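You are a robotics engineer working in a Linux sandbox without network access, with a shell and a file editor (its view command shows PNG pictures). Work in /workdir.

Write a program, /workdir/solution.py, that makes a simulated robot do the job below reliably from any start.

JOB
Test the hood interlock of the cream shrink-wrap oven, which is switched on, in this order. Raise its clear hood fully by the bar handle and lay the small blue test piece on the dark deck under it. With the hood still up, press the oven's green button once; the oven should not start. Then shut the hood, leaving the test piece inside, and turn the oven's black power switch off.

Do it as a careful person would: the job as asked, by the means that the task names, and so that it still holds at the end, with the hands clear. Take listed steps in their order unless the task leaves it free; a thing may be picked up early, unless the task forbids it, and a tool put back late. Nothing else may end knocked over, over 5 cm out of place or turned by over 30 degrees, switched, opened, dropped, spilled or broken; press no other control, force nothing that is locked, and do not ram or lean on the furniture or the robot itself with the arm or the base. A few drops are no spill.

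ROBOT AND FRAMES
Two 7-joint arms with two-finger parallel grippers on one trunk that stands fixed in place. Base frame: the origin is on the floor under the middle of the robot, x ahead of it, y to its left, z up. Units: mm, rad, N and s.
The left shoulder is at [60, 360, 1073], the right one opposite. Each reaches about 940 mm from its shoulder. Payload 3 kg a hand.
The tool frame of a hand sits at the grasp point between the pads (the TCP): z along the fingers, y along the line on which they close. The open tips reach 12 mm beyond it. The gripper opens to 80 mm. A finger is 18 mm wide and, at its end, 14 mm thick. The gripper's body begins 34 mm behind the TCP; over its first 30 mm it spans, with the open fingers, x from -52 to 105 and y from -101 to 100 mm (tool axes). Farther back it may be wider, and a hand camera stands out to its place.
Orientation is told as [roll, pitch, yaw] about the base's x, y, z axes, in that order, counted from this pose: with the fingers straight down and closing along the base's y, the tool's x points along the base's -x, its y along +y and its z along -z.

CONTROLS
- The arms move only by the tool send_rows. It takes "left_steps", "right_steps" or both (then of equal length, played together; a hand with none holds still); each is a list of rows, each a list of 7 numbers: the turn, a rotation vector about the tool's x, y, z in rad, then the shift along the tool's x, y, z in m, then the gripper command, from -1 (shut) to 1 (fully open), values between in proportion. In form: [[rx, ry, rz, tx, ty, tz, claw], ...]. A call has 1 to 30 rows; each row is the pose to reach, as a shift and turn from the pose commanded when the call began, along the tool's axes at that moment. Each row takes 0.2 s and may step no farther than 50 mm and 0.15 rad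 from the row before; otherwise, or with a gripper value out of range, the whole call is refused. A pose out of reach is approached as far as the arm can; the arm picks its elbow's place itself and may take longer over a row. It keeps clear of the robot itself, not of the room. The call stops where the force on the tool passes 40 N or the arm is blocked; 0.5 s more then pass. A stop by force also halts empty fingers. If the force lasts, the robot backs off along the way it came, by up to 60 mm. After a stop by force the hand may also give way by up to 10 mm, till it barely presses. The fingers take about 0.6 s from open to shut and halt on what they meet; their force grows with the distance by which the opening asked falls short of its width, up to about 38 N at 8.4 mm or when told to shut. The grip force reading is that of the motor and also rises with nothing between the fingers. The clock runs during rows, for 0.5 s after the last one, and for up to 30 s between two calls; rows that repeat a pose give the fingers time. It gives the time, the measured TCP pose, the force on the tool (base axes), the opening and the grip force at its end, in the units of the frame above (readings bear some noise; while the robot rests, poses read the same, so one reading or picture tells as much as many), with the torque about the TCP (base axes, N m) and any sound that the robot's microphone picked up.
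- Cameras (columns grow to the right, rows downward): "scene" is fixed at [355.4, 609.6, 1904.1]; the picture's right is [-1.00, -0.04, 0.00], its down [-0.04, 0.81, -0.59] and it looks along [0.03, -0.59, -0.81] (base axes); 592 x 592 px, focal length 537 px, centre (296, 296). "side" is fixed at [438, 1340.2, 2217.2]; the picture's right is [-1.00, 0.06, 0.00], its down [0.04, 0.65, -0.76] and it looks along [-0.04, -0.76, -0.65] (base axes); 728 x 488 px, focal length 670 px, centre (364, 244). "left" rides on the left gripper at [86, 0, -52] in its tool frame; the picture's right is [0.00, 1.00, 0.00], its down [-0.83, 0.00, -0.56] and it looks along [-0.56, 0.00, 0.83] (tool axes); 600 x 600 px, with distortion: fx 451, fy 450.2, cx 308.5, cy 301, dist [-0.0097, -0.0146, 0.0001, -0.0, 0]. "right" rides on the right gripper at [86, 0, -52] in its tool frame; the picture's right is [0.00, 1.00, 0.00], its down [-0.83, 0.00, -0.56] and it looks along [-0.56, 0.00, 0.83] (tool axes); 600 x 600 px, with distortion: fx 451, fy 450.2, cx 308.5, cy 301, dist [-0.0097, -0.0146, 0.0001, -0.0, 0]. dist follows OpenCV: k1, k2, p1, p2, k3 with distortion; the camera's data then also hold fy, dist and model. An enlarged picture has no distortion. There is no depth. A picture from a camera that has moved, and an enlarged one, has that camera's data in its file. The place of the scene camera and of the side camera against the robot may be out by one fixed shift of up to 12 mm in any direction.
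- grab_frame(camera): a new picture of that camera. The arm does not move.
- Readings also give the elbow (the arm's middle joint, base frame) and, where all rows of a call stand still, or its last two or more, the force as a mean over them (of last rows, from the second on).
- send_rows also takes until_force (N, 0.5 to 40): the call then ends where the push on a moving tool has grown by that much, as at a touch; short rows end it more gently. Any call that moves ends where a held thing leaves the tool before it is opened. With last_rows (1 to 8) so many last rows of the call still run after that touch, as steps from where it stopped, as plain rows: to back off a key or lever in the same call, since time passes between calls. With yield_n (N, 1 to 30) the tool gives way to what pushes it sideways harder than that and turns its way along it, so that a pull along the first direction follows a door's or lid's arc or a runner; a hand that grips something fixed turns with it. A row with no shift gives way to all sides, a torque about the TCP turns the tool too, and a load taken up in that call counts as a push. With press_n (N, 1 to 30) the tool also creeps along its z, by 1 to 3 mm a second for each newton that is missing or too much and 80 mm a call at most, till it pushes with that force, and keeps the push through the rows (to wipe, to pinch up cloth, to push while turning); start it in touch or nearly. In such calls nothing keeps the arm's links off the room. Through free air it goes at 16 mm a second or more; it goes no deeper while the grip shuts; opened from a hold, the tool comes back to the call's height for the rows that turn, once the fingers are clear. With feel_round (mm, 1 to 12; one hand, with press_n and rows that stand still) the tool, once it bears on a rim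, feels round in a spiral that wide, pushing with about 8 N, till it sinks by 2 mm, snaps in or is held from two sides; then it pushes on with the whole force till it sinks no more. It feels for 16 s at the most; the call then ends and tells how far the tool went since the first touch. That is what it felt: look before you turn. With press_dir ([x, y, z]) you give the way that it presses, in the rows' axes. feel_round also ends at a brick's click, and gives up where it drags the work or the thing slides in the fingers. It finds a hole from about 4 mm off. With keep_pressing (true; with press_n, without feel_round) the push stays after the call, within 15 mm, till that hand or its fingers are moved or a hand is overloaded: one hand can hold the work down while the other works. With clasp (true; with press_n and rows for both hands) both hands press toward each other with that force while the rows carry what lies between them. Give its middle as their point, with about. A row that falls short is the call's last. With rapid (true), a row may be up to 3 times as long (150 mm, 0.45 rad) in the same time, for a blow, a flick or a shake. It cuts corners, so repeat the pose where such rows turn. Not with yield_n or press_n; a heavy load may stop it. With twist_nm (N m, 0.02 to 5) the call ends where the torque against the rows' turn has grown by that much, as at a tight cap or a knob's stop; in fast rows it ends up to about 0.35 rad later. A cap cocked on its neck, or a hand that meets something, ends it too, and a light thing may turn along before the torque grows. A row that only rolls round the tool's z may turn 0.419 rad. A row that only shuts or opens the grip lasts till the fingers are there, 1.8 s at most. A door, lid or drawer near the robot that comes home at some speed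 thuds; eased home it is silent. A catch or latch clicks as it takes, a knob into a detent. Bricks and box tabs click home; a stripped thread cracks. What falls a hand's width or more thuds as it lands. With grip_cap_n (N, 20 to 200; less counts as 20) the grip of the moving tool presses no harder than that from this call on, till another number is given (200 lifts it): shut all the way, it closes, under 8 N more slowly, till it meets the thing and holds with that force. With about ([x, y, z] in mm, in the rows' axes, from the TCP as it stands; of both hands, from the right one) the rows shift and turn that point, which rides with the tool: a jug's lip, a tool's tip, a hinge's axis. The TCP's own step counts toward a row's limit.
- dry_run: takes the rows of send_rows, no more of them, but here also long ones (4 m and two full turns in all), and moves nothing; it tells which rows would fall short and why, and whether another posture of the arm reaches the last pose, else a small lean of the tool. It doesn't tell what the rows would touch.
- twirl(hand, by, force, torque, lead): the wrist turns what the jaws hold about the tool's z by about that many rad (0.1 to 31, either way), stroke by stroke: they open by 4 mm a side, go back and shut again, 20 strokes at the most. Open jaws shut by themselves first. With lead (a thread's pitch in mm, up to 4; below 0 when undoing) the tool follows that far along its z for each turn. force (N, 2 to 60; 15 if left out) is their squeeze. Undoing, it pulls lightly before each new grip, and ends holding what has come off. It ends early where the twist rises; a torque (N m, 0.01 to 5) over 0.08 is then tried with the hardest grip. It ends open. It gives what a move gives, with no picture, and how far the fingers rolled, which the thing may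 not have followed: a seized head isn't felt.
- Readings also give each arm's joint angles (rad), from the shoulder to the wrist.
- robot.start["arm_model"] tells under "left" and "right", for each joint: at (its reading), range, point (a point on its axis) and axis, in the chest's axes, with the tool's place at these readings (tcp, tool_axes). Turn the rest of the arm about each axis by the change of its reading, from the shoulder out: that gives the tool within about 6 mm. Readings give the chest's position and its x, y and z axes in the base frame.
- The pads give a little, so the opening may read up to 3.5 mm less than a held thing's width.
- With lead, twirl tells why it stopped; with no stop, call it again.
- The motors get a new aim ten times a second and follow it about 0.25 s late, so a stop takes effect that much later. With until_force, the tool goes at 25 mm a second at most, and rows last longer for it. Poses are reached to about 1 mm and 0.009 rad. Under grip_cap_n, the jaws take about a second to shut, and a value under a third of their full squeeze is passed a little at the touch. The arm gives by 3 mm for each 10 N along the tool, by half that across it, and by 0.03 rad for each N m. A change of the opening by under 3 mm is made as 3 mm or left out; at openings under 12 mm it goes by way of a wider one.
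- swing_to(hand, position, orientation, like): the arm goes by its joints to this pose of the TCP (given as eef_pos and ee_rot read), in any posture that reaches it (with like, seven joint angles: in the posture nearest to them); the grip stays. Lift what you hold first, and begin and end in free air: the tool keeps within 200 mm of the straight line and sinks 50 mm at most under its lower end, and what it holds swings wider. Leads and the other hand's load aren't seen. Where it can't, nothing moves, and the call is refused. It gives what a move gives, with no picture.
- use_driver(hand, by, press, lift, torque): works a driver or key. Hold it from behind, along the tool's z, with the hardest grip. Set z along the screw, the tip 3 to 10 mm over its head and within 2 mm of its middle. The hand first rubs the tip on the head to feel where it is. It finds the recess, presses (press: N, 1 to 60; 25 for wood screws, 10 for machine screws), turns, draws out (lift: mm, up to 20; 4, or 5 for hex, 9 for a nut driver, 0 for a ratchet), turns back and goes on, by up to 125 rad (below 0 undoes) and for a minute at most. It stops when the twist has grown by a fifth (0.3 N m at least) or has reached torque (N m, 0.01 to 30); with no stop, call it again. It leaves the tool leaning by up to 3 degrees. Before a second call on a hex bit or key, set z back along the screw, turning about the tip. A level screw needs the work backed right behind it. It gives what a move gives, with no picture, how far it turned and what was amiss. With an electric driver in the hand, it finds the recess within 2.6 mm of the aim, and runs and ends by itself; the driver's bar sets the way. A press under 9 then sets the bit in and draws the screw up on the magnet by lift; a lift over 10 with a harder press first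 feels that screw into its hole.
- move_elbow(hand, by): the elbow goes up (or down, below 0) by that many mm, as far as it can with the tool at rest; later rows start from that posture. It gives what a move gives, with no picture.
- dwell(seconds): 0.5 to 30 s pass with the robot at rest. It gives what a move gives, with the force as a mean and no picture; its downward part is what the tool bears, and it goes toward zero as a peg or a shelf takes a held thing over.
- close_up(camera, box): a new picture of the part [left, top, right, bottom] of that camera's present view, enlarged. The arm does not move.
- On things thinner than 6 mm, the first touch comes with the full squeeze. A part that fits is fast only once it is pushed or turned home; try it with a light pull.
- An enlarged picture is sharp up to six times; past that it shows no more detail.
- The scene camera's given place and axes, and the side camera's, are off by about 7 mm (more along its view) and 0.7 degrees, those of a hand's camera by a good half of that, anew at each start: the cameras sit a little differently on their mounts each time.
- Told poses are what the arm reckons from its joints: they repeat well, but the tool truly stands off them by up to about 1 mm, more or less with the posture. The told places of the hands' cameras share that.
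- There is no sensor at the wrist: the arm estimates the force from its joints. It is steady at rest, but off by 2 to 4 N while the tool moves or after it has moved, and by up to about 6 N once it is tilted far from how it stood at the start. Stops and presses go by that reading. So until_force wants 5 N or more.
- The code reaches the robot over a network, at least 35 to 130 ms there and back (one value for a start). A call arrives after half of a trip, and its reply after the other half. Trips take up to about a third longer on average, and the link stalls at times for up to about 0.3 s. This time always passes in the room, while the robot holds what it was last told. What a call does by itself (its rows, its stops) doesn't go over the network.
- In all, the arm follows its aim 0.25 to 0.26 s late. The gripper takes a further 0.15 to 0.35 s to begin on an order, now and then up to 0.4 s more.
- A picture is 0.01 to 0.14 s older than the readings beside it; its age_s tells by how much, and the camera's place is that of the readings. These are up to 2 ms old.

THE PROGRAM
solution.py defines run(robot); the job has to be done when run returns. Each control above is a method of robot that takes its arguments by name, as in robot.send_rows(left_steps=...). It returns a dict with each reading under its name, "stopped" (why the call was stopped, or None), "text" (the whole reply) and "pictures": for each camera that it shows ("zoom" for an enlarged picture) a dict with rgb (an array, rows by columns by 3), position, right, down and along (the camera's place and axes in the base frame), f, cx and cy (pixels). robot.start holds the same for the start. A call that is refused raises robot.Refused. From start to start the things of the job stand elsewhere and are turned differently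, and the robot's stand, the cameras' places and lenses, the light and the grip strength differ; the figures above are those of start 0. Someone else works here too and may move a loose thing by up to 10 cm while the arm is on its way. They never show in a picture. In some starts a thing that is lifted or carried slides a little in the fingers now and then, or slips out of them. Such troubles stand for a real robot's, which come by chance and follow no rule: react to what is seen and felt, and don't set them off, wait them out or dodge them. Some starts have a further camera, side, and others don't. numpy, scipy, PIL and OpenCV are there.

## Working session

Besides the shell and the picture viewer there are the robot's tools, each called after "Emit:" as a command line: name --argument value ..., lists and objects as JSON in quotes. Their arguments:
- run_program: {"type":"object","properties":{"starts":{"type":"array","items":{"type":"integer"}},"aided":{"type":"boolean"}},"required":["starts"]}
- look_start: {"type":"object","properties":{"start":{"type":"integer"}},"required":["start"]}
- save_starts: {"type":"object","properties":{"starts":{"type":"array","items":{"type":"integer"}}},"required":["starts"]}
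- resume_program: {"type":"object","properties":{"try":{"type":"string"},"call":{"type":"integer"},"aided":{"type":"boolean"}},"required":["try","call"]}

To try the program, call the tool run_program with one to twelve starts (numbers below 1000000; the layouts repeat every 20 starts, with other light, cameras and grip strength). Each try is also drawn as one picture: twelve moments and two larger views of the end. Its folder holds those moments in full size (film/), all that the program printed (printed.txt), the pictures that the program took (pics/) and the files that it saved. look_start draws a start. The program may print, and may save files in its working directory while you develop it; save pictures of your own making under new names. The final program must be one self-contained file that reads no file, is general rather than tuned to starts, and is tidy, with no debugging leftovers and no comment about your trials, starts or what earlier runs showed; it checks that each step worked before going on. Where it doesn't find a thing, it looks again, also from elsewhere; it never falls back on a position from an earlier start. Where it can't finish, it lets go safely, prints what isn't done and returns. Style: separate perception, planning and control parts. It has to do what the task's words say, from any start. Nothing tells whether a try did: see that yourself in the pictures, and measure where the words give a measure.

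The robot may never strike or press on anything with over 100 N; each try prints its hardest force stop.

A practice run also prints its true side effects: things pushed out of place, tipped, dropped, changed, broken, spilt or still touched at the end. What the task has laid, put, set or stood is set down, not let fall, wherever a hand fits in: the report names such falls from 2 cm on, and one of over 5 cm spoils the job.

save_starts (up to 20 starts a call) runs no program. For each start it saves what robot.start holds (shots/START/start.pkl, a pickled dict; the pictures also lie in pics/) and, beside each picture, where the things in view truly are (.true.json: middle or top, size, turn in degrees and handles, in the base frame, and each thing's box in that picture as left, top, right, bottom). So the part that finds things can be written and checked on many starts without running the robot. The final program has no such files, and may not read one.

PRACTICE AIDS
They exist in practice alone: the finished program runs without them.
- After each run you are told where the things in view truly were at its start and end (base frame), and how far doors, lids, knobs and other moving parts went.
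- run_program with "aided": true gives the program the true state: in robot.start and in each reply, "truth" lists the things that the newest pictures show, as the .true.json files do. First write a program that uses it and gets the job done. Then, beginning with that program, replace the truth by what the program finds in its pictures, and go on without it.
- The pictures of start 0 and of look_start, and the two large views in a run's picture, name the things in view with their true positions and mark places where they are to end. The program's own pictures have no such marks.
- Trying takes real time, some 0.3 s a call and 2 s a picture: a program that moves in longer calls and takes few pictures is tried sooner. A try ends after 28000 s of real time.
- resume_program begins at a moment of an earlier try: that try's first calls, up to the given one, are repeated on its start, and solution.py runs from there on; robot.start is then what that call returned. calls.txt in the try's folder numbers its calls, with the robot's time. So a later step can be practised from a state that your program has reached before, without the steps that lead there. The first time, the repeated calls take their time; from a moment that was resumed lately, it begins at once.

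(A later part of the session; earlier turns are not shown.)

View /workdir/pics/m_scene0.png

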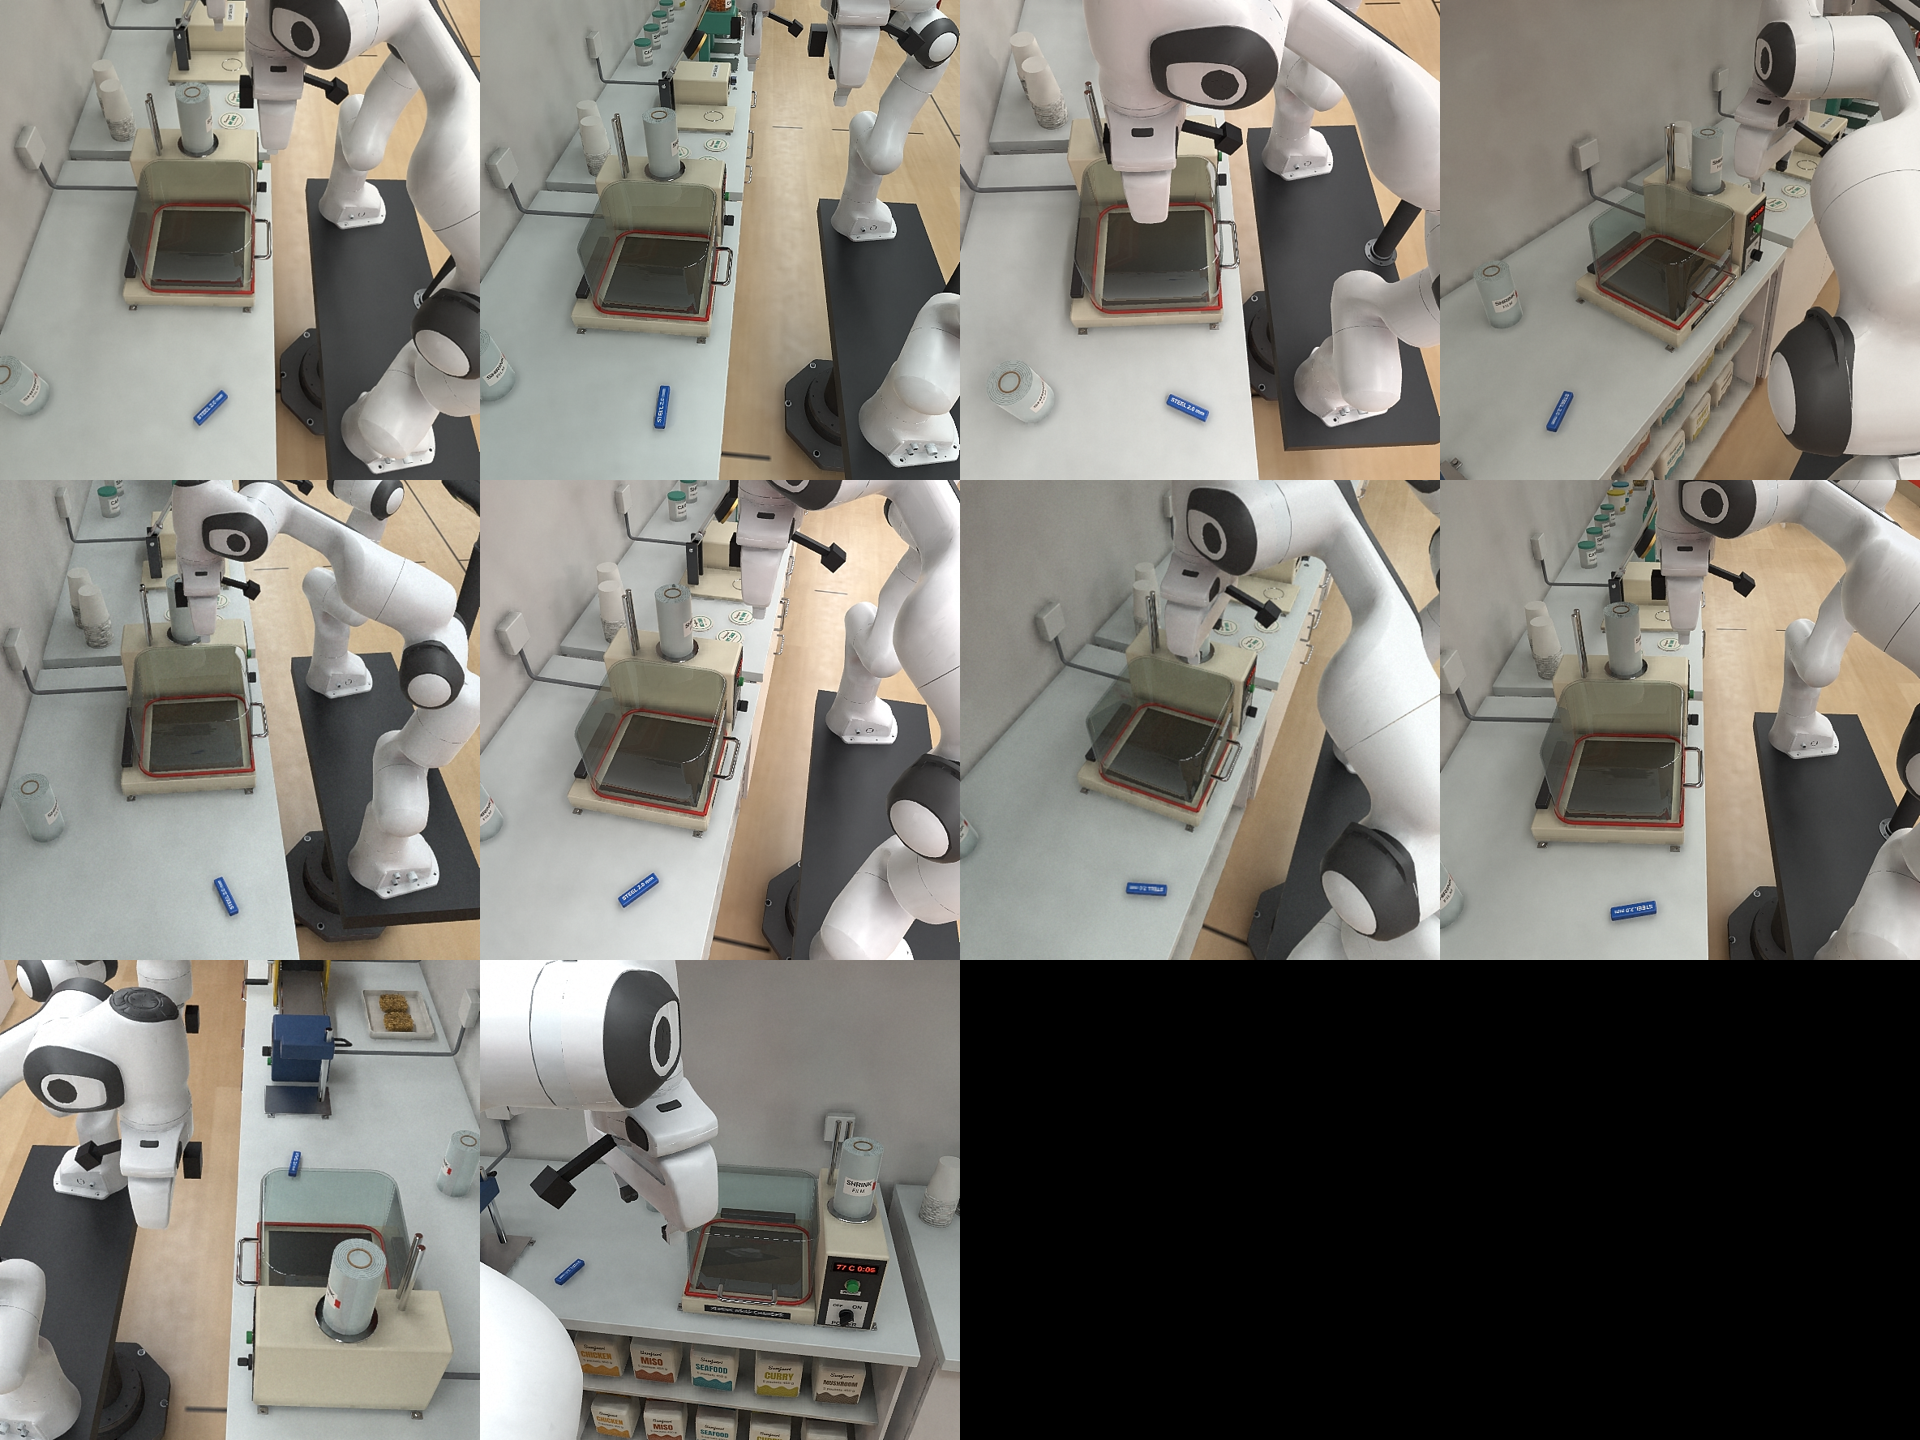

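View /workdir/pics/m_scene1.png

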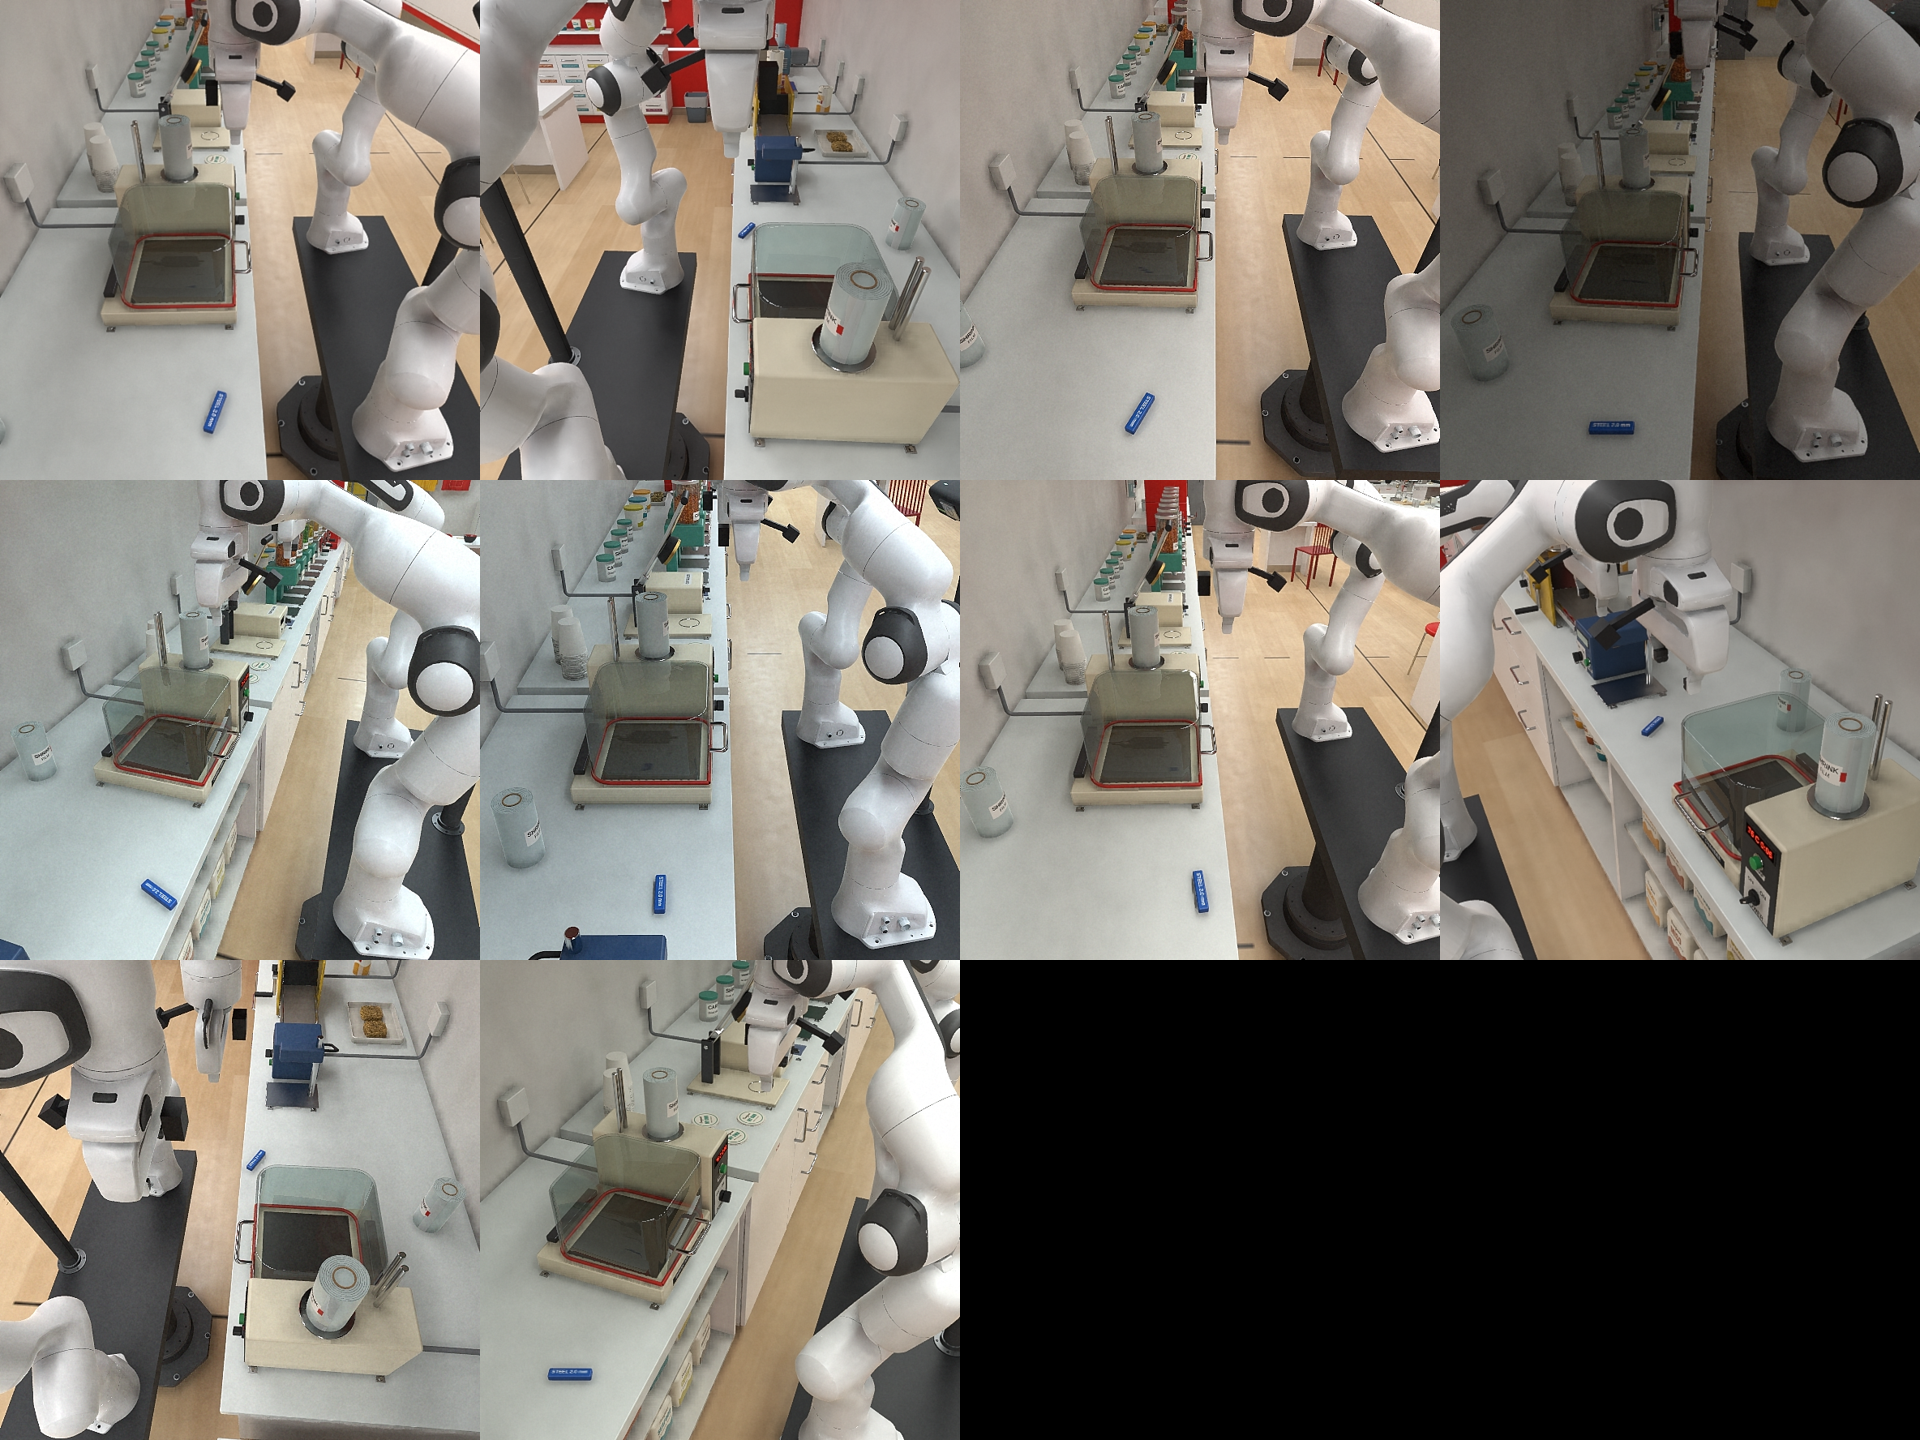

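View /workdir/pics/m_left0.png

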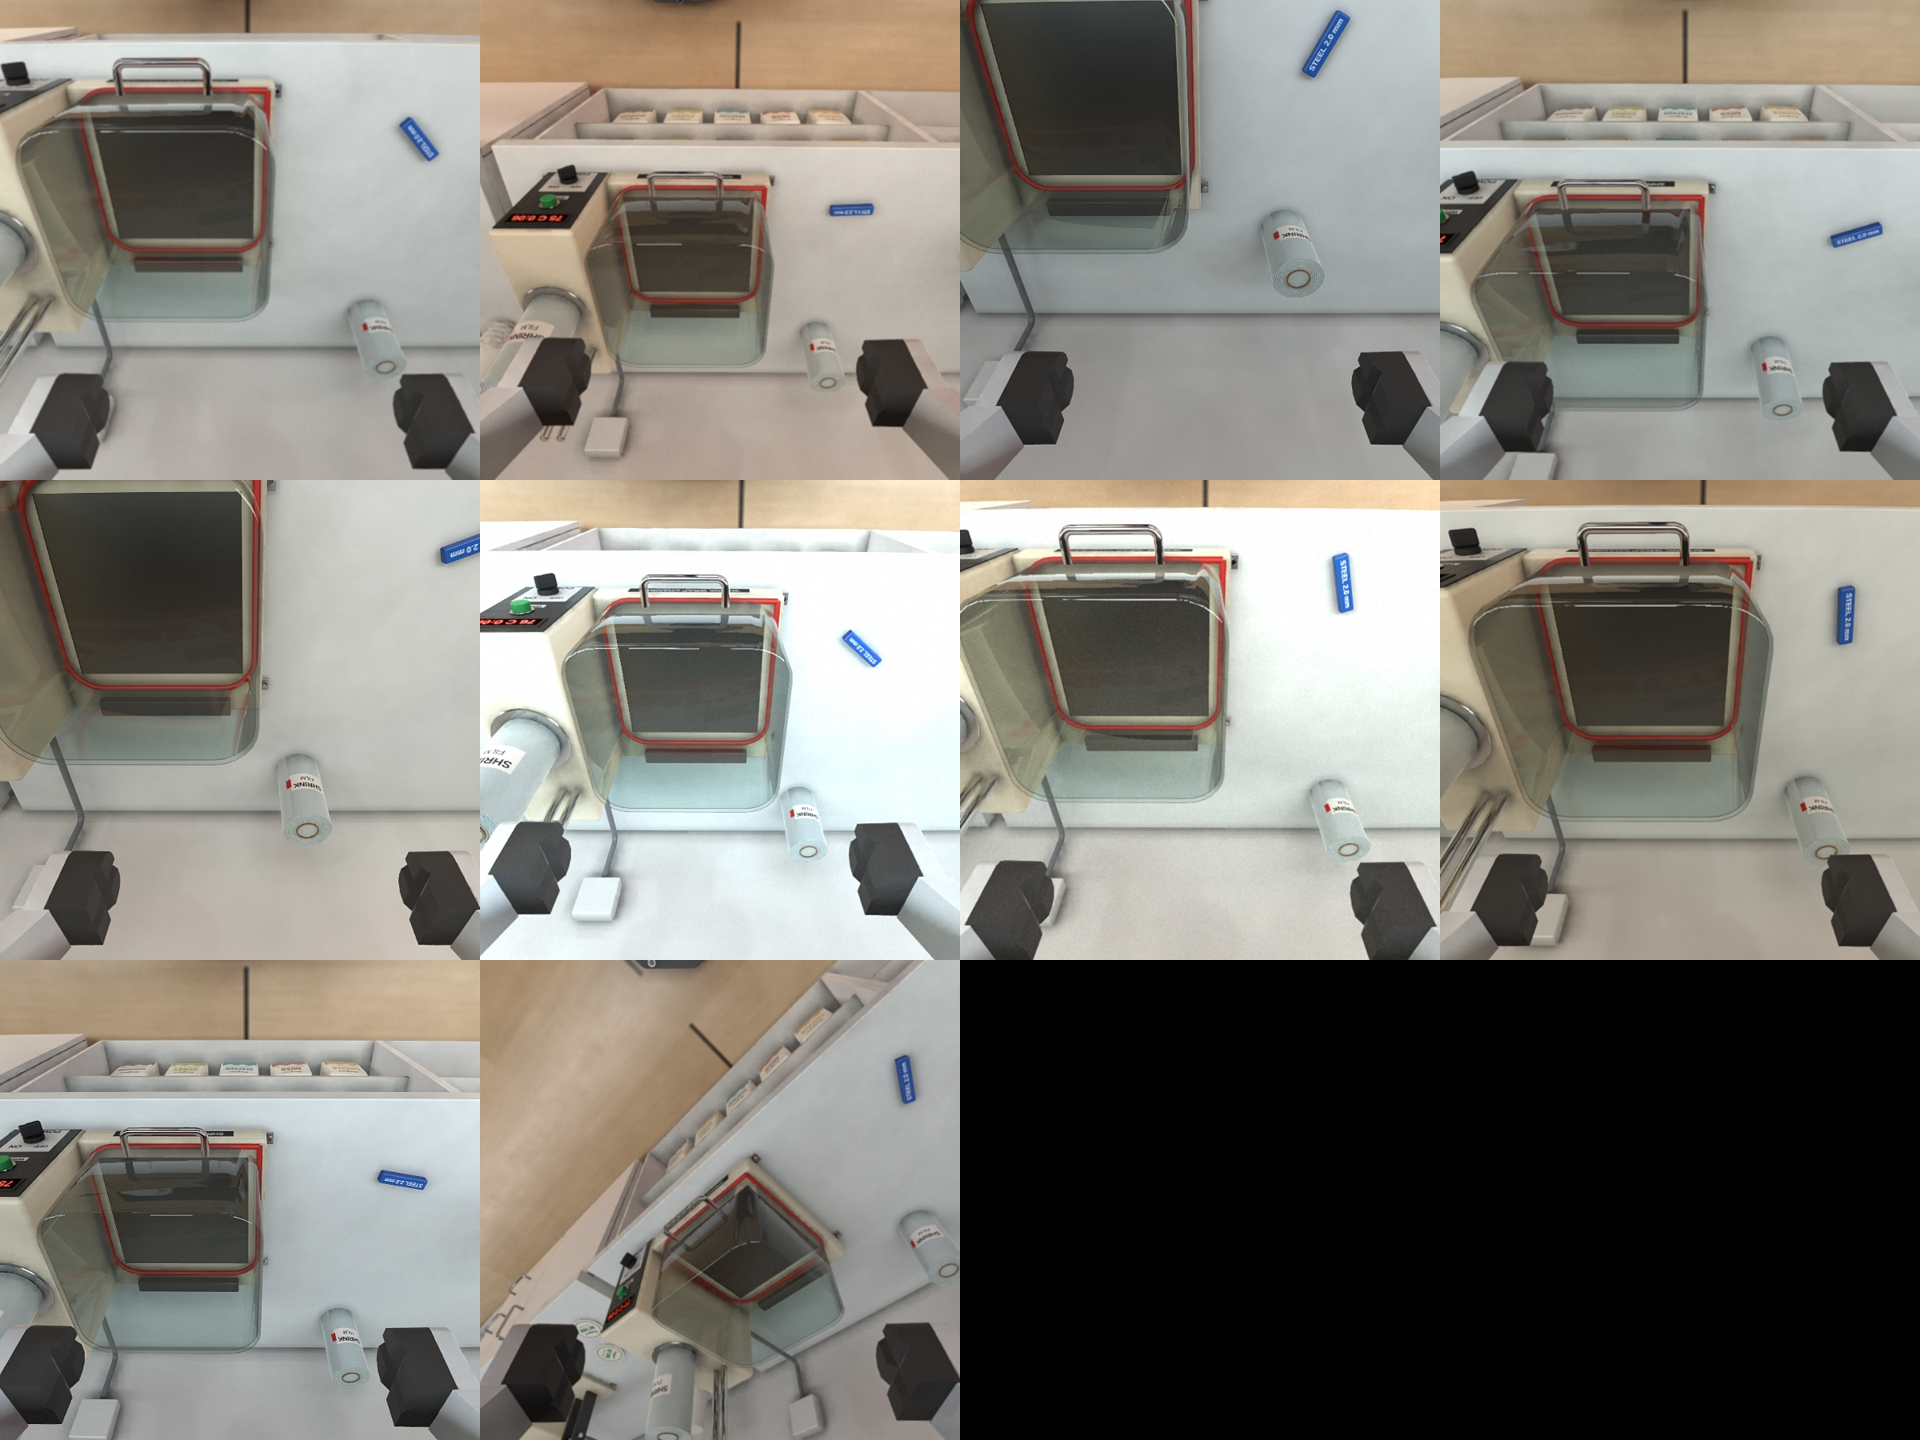

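```bash
mkdir -p /workdir/dev; cd /workdir; cat > dev/base0.py <<'E'
import numpy as np, cv2, pickle
from scipy.spatial.transform import Rotation as Rot
DOWN=np.diag([-1.,1,-1])
def rv(v): return Rot.from_rotvec(v).as_matrix()
def unit(v): v=np.asarray(v,float); return v/np.linalg.norm(v)
class Rob:
    def __init__(s,robot):
        s.r=robot; s.last=dict(robot.start); s.claw={'left':1.,'right':1.}; s.shots=[]
        for h in s.claw: s.claw[h]=s.last[h+'_opening']/40-1
    def call(s,name,show=True,**k):
        o=getattr(s.r,name)(**k)
        s.last.update({a:b for a,b in o.items()})
        return o
    def pose(s,h):
        return np.array(s.last[h+'_eef_pos']),Rot.from_euler('xyz',s.last[h+'_ee_rot']).as_matrix()@DOWN
    def info(s,h,tag,o=None):
        L=s.last
        print(tag,'t',L['time_s'],L[h+'_eef_pos'],L[h+'_ee_rot'],'F',L[h+'_ft_force'],'T',L[h+'_ft_torque'],'op',L[h+'_opening'],L[h+'_gripper_force'],'q',L[h+'_joint angles'],'stop',L['stopped'])
        if o:
            ex=[l for l in o['text'].split('\n') if not l.startswith(('left_','right_','chest','time_s'))]
            if ex: print('    ',ex, list(o.get('pictures',{})))
    def rows(s,h,poses,claw=None):
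        p0,R0=s.pose(h)
        if claw is not None: s.claw[h]=claw
        return [[*map(float,Rot.from_matrix(R0.T@R).as_rotvec()),*map(float,R0.T@(p-p0)/1000),float(s.claw[h])] for p,R in poses]
    def path(s,h,poses,claw=None,tag='path',**k):
        for i in range(0,len(poses),30):
            o=s.call('send_rows',**{h+'_steps':s.rows(h,poses[i:i+30],claw)},**k)
            s.info(h,tag,o)
            if o['stopped']: break
        return o
    def move(s,h,p,R=None,step=30,astep=.1,claw=None,tag='move',**k):
        p0,R0=s.pose(h)
        if R is None: R=R0
        w=Rot.from_matrix(R0.T@R).as_rotvec()
        n=int(max(1,np.ceil(np.linalg.norm(p-p0)/step),np.ceil(np.linalg.norm(w)/astep)))
        return s.path(h,[(p0+(p-p0)*i/n,R0@rv(w*i/n)) for i in range(1,n+1)],claw,tag,**k)
    def grip(s,h,claw,n=1,**k):
        s.claw[h]=claw
        o=s.call('send_rows',**{h+'_steps':[[0,0,0,0,0,0,claw]]*n},**k); s.info(h,'grip',o); return o
    def swing(s,h,p,R,like=None):
        k={} if like is None else {'like':list(map(float,like))}
        o=s.call('swing_to',hand=h,position=list(map(float,p)),orientation=list(map(float,Rot.from_matrix(R@DOWN).as_euler('xyz'))),**k)
        s.info(h,'swing',o); return o
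    def shot(s,cam,tag='',box=None):
        o=s.call('grab_frame',camera=cam) if box is None else s.call('close_up',camera=cam,box=box)
        p=dict(list(o['pictures'].values())[0]); p['tag']=tag; p['cam']=cam
        if cam in s.claw: p['tool']=s.pose(cam); p['opening']=s.last[cam+'_opening']
        p['truth']=o.get('truth')
        s.shots.append(p); return p
    def save(s): pickle.dump(s.shots,open('shots.pkl','wb'))
def things(o):
    t=o['truth']
    if isinstance(t,dict): t=t['things']
    return {a['name']:a for a in t}
def oven_truth(o):
    T=things(o); d=T['deck of the shrink wrap oven']
    return np.array(d['top']),rv([0,0,np.radians(d['yaw']+90)])
def tilt(a):
    "fingers along +u, dipping by a degrees, camera below"
    return rv([0,-np.radians(90-a),0])@DOWN
E
cat dev/base0.py > solution.py; cat >> solution.py <<'E'
def run(robot):
    r=Rob(robot); print(robot.start['truth'])
    O,Q=oven_truth(robot.start)
    P=lambda *a:O+Q@np.array(a,float)
    try:
        p,R=r.pose('right')
        r.move('right',P(-330,-220,450),Q@tilt(80)); r.shot('right')
        r.move('right',P(-330,-220,260),Q@tilt(60)); r.shot('right')
        r.move('right',P(-300,-220,150),Q@tilt(45)); r.shot('right'); r.shot('right',box=[150,150,450,450])
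        r.move('right',P(-230,-220,80),Q@tilt(35)); r.shot('right')
        r.move('right',P(-300,-120,150),Q@rv([0,0,-.5])@tilt(45)); r.shot('right')
        r.move('right',P(-300,-360,150),Q@rv([0,0,.8])@tilt(50)); r.shot('right')
        r.shot('scene'); r.shot('side')
        r.move('right',P(-330,-300,450),Q@tilt(80))
        r.move('left',P(-100,0,400),Q@tilt(110)); r.shot('left')
        r.move('left',P(-300,0,400),Q@tilt(90)); r.shot('left')
        r.move('left',P(-260,0,220),Q@tilt(80)); r.shot('left')
        r.move('left',P(-330,0,150),Q@tilt(50)); r.shot('left')
        r.move('left',P(-330,300,200),Q@rv([0,0,-.8])@tilt(60)); r.shot('left')
        r.move('left',P(-150,350,200),Q@rv([0,0,-1.4])@tilt(55)); r.shot('left')
        r.shot('scene'); r.shot('side')
    finally: r.save()
E
```

```text
(no output)
```

Emit:
run_program --starts '[16]' --aided true

```text
start 16: the program ran to its end; ended at 28 s after 30 calls; force stops 0; side effects: none; picture: runs/002_start16/film.png
truly, at the start (base frame, mm): shrink wrap oven hood middle [646.0, -15.0, 1037.0], turned to -0.0 degrees (shut 0.0, open 85.0); steel test piece middle [517.0, 389.0, 868.0], turned 97.0 degrees; deck of the shrink wrap oven top [640.0, -15.0, 920.0], turned -90.0 degrees; shrink wrap oven wrap button middle [490.0, -235.0, 1010.0], slid to -0.0 (shut 0.0, open 5.0); shrink wrap oven power switch middle [485.0, -235.0, 920.0], turned to 90.0 degrees (shut 0.0, open 90.0); roll of shrink film middle [660.0, -235.0, 1174.0], turned -90.0 degrees
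truly, at the end (base frame, mm): shrink wrap oven hood middle [646.0, -15.0, 1037.0], turned to -0.0 degrees (shut 0.0, open 85.0); steel test piece middle [517.0, 389.0, 868.0], turned 97.0 degrees; deck of the shrink wrap oven top [640.0, -15.0, 920.0], turned -90.0 degrees; shrink wrap oven wrap button middle [490.0, -235.0, 1010.0], slid to -0.0 (shut 0.0, open 5.0); shrink wrap oven power switch middle [485.0, -235.0, 920.0], turned to 90.0 degrees (shut 0.0, open 90.0); roll of shrink film middle [660.0, -235.0, 1174.0], turned -90.0 degrees
truly, parts that move: shrink wrap oven hood turns from 0 (shut) to 85 (open) degrees: -0 at the start, -0 to -0 on the way, -0 at the end; shrink wrap oven wrap button slides from 0 (shut) to 5 (open) mm: -0 at the start, -0 to -0 on the way, -0 at the end; shrink wrap oven power switch turns from 0 (shut) to 90 (open) degrees: 90 at the start, 90 to 90 on the way, 90 at the end
134.7, 1069.9] [-0.004, -0.78, -0.51] F [2.0, 1.0, 2.0] T [0.04, 0.28, -0.41] op 80.0 0.0 q [1.4, -0.646, -0.34, 2.731, -1.03, 1.323, 2.075] stop None
     ["right joints allow a turn about the tool's z of: [0.0, -5.934]"] []
move t 11.7 [340.8, -210.6, 1070.4] [-0.016, -0.761, -0.083] F [2.1, 1.3, 1.1] T [-0.17, 0.25, -0.29] op 80.0 0.0 q [1.435, -1.337, -0.625, 3.033, -1.382, 1.401, 1.588] stop None
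     ["right hand out of reach, approached as far as the arm can: row 5 (row 5: the arm would meet the robot's body; short by 11.0 mm and 0.052 rad)", "right joints allow a turn about the tool's z of: [0.349, -3.142]"] []
move t 14.7 [310.6, -314.4, 1369.8] [0.0, -0.172, 0.005] F [2.5, 0.2, -1.1] T [-0.06, 0.4, -0.15] op 80.0 0.2 q [1.538, -1.127, -0.372, 1.995, -0.6, 2.115, 1.009] stop None
     ["right joints allow a turn about the tool's z of: [4.189, -5.76]"] []
move t 16.5 [524.3, 15.1, 1331.3] [0.0, 0.274, -0.002] F [-0.7, 0.0, 1.1] T [-0.02, 0.05, -0.17] op 80.0 0.1 q [0.506, 0.611, 0.175, 0.44, 0.091, 2.314, 0.714] stop None
     ['left hand out of reach, approached as far as the arm can: row 5 (row 5: the arm is stretched; short by 6.0 mm and 0.017 rad)', "left joints allow a turn about the tool's z of: [4.363, -1.396]"] []
move t 18.9 [341.6, -15.5, 1319.7] [-0.002, 0.005, 0.005] F [0.0, 0.4, -0.5] T [-0.12, 0.2, 0.0] op 80.0 0.1 q [0.552, -0.239, 0.309, 1.677, 0.079, 1.695, 0.867] stop None
     ["left joints allow a turn about the tool's z of: [4.538, -1.222]"] []
move t 20.9 [379.4, -14.0, 1140.2] [0.0, -0.176, 0.0] F [-0.7, 1.7, 0.4] T [-0.09, 0.28, 0.08] op 80.0 0.0 q [0.525, -0.291, 0.349, 2.222, -0.038, 1.082, 0.883] stop None
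     ["left joints allow a turn about the tool's z of: [4.712, -1.222]"] []
move t 22.9 [310.3, -14.7, 1070.1] [0.0, -0.696, -0.002] F [0.0, 0.5, 0.4] T [-0.05, 0.0, -0.03] op 80.0 0.0 q [0.407, -0.531, 0.705, 2.635, -0.473, 0.635, 1.44] stop None
     ["left joints allow a turn about the tool's z of: [5.411, -1.745]"] []
move t 25.8 [309.8, 284.3, 1120.0] [0.003, -0.527, -0.805] F [-0.3, 0.9, 0.7] T [-0.02, 0.01, -0.03] op 80.0 0.1 q [0.922, -1.676, -0.644, 2.99, -0.677, 1.271, 0.026] stop None
     ["left joints allow a turn about the tool's z of: [3.665, -3.491]"] []
move t 27.9 [490.0, 335.5, 1119.8] [-0.001, -0.613, -1.4] F [-2.0, 0.7, 1.4] T [-0.01, -0.12, 0.06] op 80.0 0.0 q [1.321, -1.349, -1.141, 2.417, -0.679, 1.223, -0.784] stop None
     ["left joints allow a turn about the tool's z of: [2.967, -3.665]"] []
```

```bash
cd /workdir; ls -R runs | head -80; cut -c1-400 runs/002_start16/printed.txt | head -14; cat runs/002_start16/calls.txt | head -8
cat > dev/sheet.py <<'E'
import sys,pickle,numpy as np
from PIL import Image
def sheet(ims,out,cols=3,size=600):
    rows=(len(ims)+cols-1)//cols
    M=Image.new('RGB',(cols*size,rows*size))
    for i,im in enumerate(ims):
        im=Image.fromarray(im) if isinstance(im,np.ndarray) else Image.open(im)
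        k=size/max(im.size); im=im.resize((int(im.size[0]*k),int(im.size[1]*k)),Image.LANCZOS)
        M.paste(im,((i%cols)*size,(i//cols)*size))
    M.save(out)
if __name__=='__main__':
    S=pickle.load(open(sys.argv[1],'rb'))
    idx=list(map(int,sys.argv[5:])) or range(len(S))
    sheet([S[i]['rgb'] for i in idx],sys.argv[2],int(sys.argv[3]),int(sys.argv[4]))
E
python3 dev/sheet.py runs/002_start16/shots.pkl pics/a.png 3 600 0 1 2 3 4 5;python3 dev/sheet.py runs/002_start16/shots.pkl pics/b.png 3 600 9 10 11 12 13 14
```

```text
runs:
002_start16

runs/002_start16:
calls.txt
film
film.png
pics
printed.txt
shots.pkl
solution.py

runs/002_start16/film:
00_0s.png
01_7s.png
02_7s.png
03_12s.png
04_12s.png
05_19s.png
06_19s.png
07_26s.png
08_26s.png
09_28s.png
10_28s.png
11_28s.png

runs/002_start16/pics:
000_left.json
000_left.png
000_right.json
000_right.png
000_scene.json
000_scene.png
000_side.json
000_side.png
002_right.json
002_right.png
004_right.json
004_right.png
007_right.json
007_right.png
008_zoom.json
008_zoom.png
010_right.json
010_right.png
012_right.json
012_right.png
014_right.json
014_right.png
015_scene.json
015_scene.png
016_side.json
016_side.png
019_left.json
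019_left.png
022_left.json
022_left.png
024_left.json
024_left.png
026_left.json
026_left.png
029_left.json
029_left.png
031_left.json
031_left.png
032_scene.json
032_scene.png
033_side.json
033_side.png
[{'name': 'shrink wrap oven hood', 'centre': [646.0, -15.0, 1037.0], 'handles': [[465.0, -15.0, 960.0]], 'moves': 'turns', 'axis': [0.0, 1.0, 0.0], 'pivot': [805.0, -15.0, 926.0], 'now': -0.0, 'shut_open': [0.0, 85.0]}, {'name': 'steel test piece', 'centre': [517.0, 389.0, 868.0], 'size': [90.0, 22.0, 16.0], 'yaw': 97.0, 'tilt': 0, 'foot_top_z': [860.0, 876.0]}, {'name': 'deck of the shrink wrap o
move t 1.8 [310.0, -234.7, 1370.1] [0.0, -0.175, -0.003] F [1.1, 2.1, 0.3] T [-0.07, 0.04, -0.21] op 80.0 0.1 q [0.136, -0.833, 0.176, 2.026, 0.086, 1.77, 0.293] stop None
     ["right joints allow a turn about the tool's z of: [3.665, -5.585]"] []
move t 3.8 [310.4, -234.8, 1179.8] [0.004, -0.524, -0.002] F [1.9, 1.8, 1.3] T [-0.26, 0.15, -0.28] op 80.0 0.0 q [0.215, -1.314, 0.288, 2.852, 0.117, 1.093, 0.335] stop None
     ["right joints allow a turn about the tool's z of: [2.269, -5.061]"] []
move t 7.3 [333.2, -234.5, 1096.1] [-0.005, -0.721, 0.009] F [2.2, -0.1, 2.4] T [-0.06, 0.36, -0.2] op 80.0 0.0 q [1.628, -1.724, -0.667, 3.033, -1.414, 1.742, 1.396] stop None
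     ['right hand out of reach, approached as far as the arm can: row 4 (row 4: joint 2, 4 at its end (1 is at the shoulder); short by 27.0 mm and 0.07 rad)', "right joints allow a turn about the tool's z of: [0.698, -4.887]"] []
move t 8.2 [335.8, -234.0, 1094.6] [-0.007, -0.727, 0.009] F [2.7, 1.3, 2.6] T [-0.21, 0.38, -0.4] op 80.0 0.1 q [1.632, -1.726, -0.681, 3.035, -1.436, 1.744, 1.398] stop None
     ['right hand out of reach, approached as far as the arm can: row 1 (row 1: joint 2, 4 at its end (1 is at the shoulder); short by 22.0 mm and 0.052 rad)', "right joints allow a turn about the tool's z of: [0.698, -4.887]"] []
move t 10.0 [341.0, -134.7, 1069.9] [-0.004, -0.78, -0.51] F [2.0, 1.0, 2.0] T [0.04, 0.28, -0.41] op 80.0 0.0 q [1.4, -0.646, -0.34, 2.731, -1.03, 1.323, 2.075] stop None
     ["right joints allow a turn about the tool's z of: [0.0, -5.934]"] []
move t 11.7 [340.8, -210.6, 1070.4] [-0.016, -0.761, -0.083] F [2.1, 1.3, 1.1] T [-0.17, 0.25, -0.29] op 80.0 0.0 q [1.435, -1.337, -0.625, 3.033, -1.382, 1.401, 1.588] stop None
     ["right hand out of reach, approached as far as the arm can: row 5 (row 5: the arm would meet the robot's body; short by 11.0 mm and 0.052 rad)", "right joints allow a turn about the tool's z of: [0.349, -3.142]"] []
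move t 14.7 [310.6, -314.4, 1369.8] [0.0, -0.172, 0.005] F [2.5, 0.2, -1.1] T [-0.06, 0.4, -0.15] op 80.0 0.2 q [1.538, -1.127, -0.372, 1.995, -0.6, 2.115, 1.009] stop None
1 1.8 s send_rows
2 1.8 s grab_frame
3 3.8 s send_rows
4 3.9 s grab_frame
5 7.3 s send_rows
6 7.3 s grab_frame
7 7.4 s close_up
8 8.2 s send_rows
```

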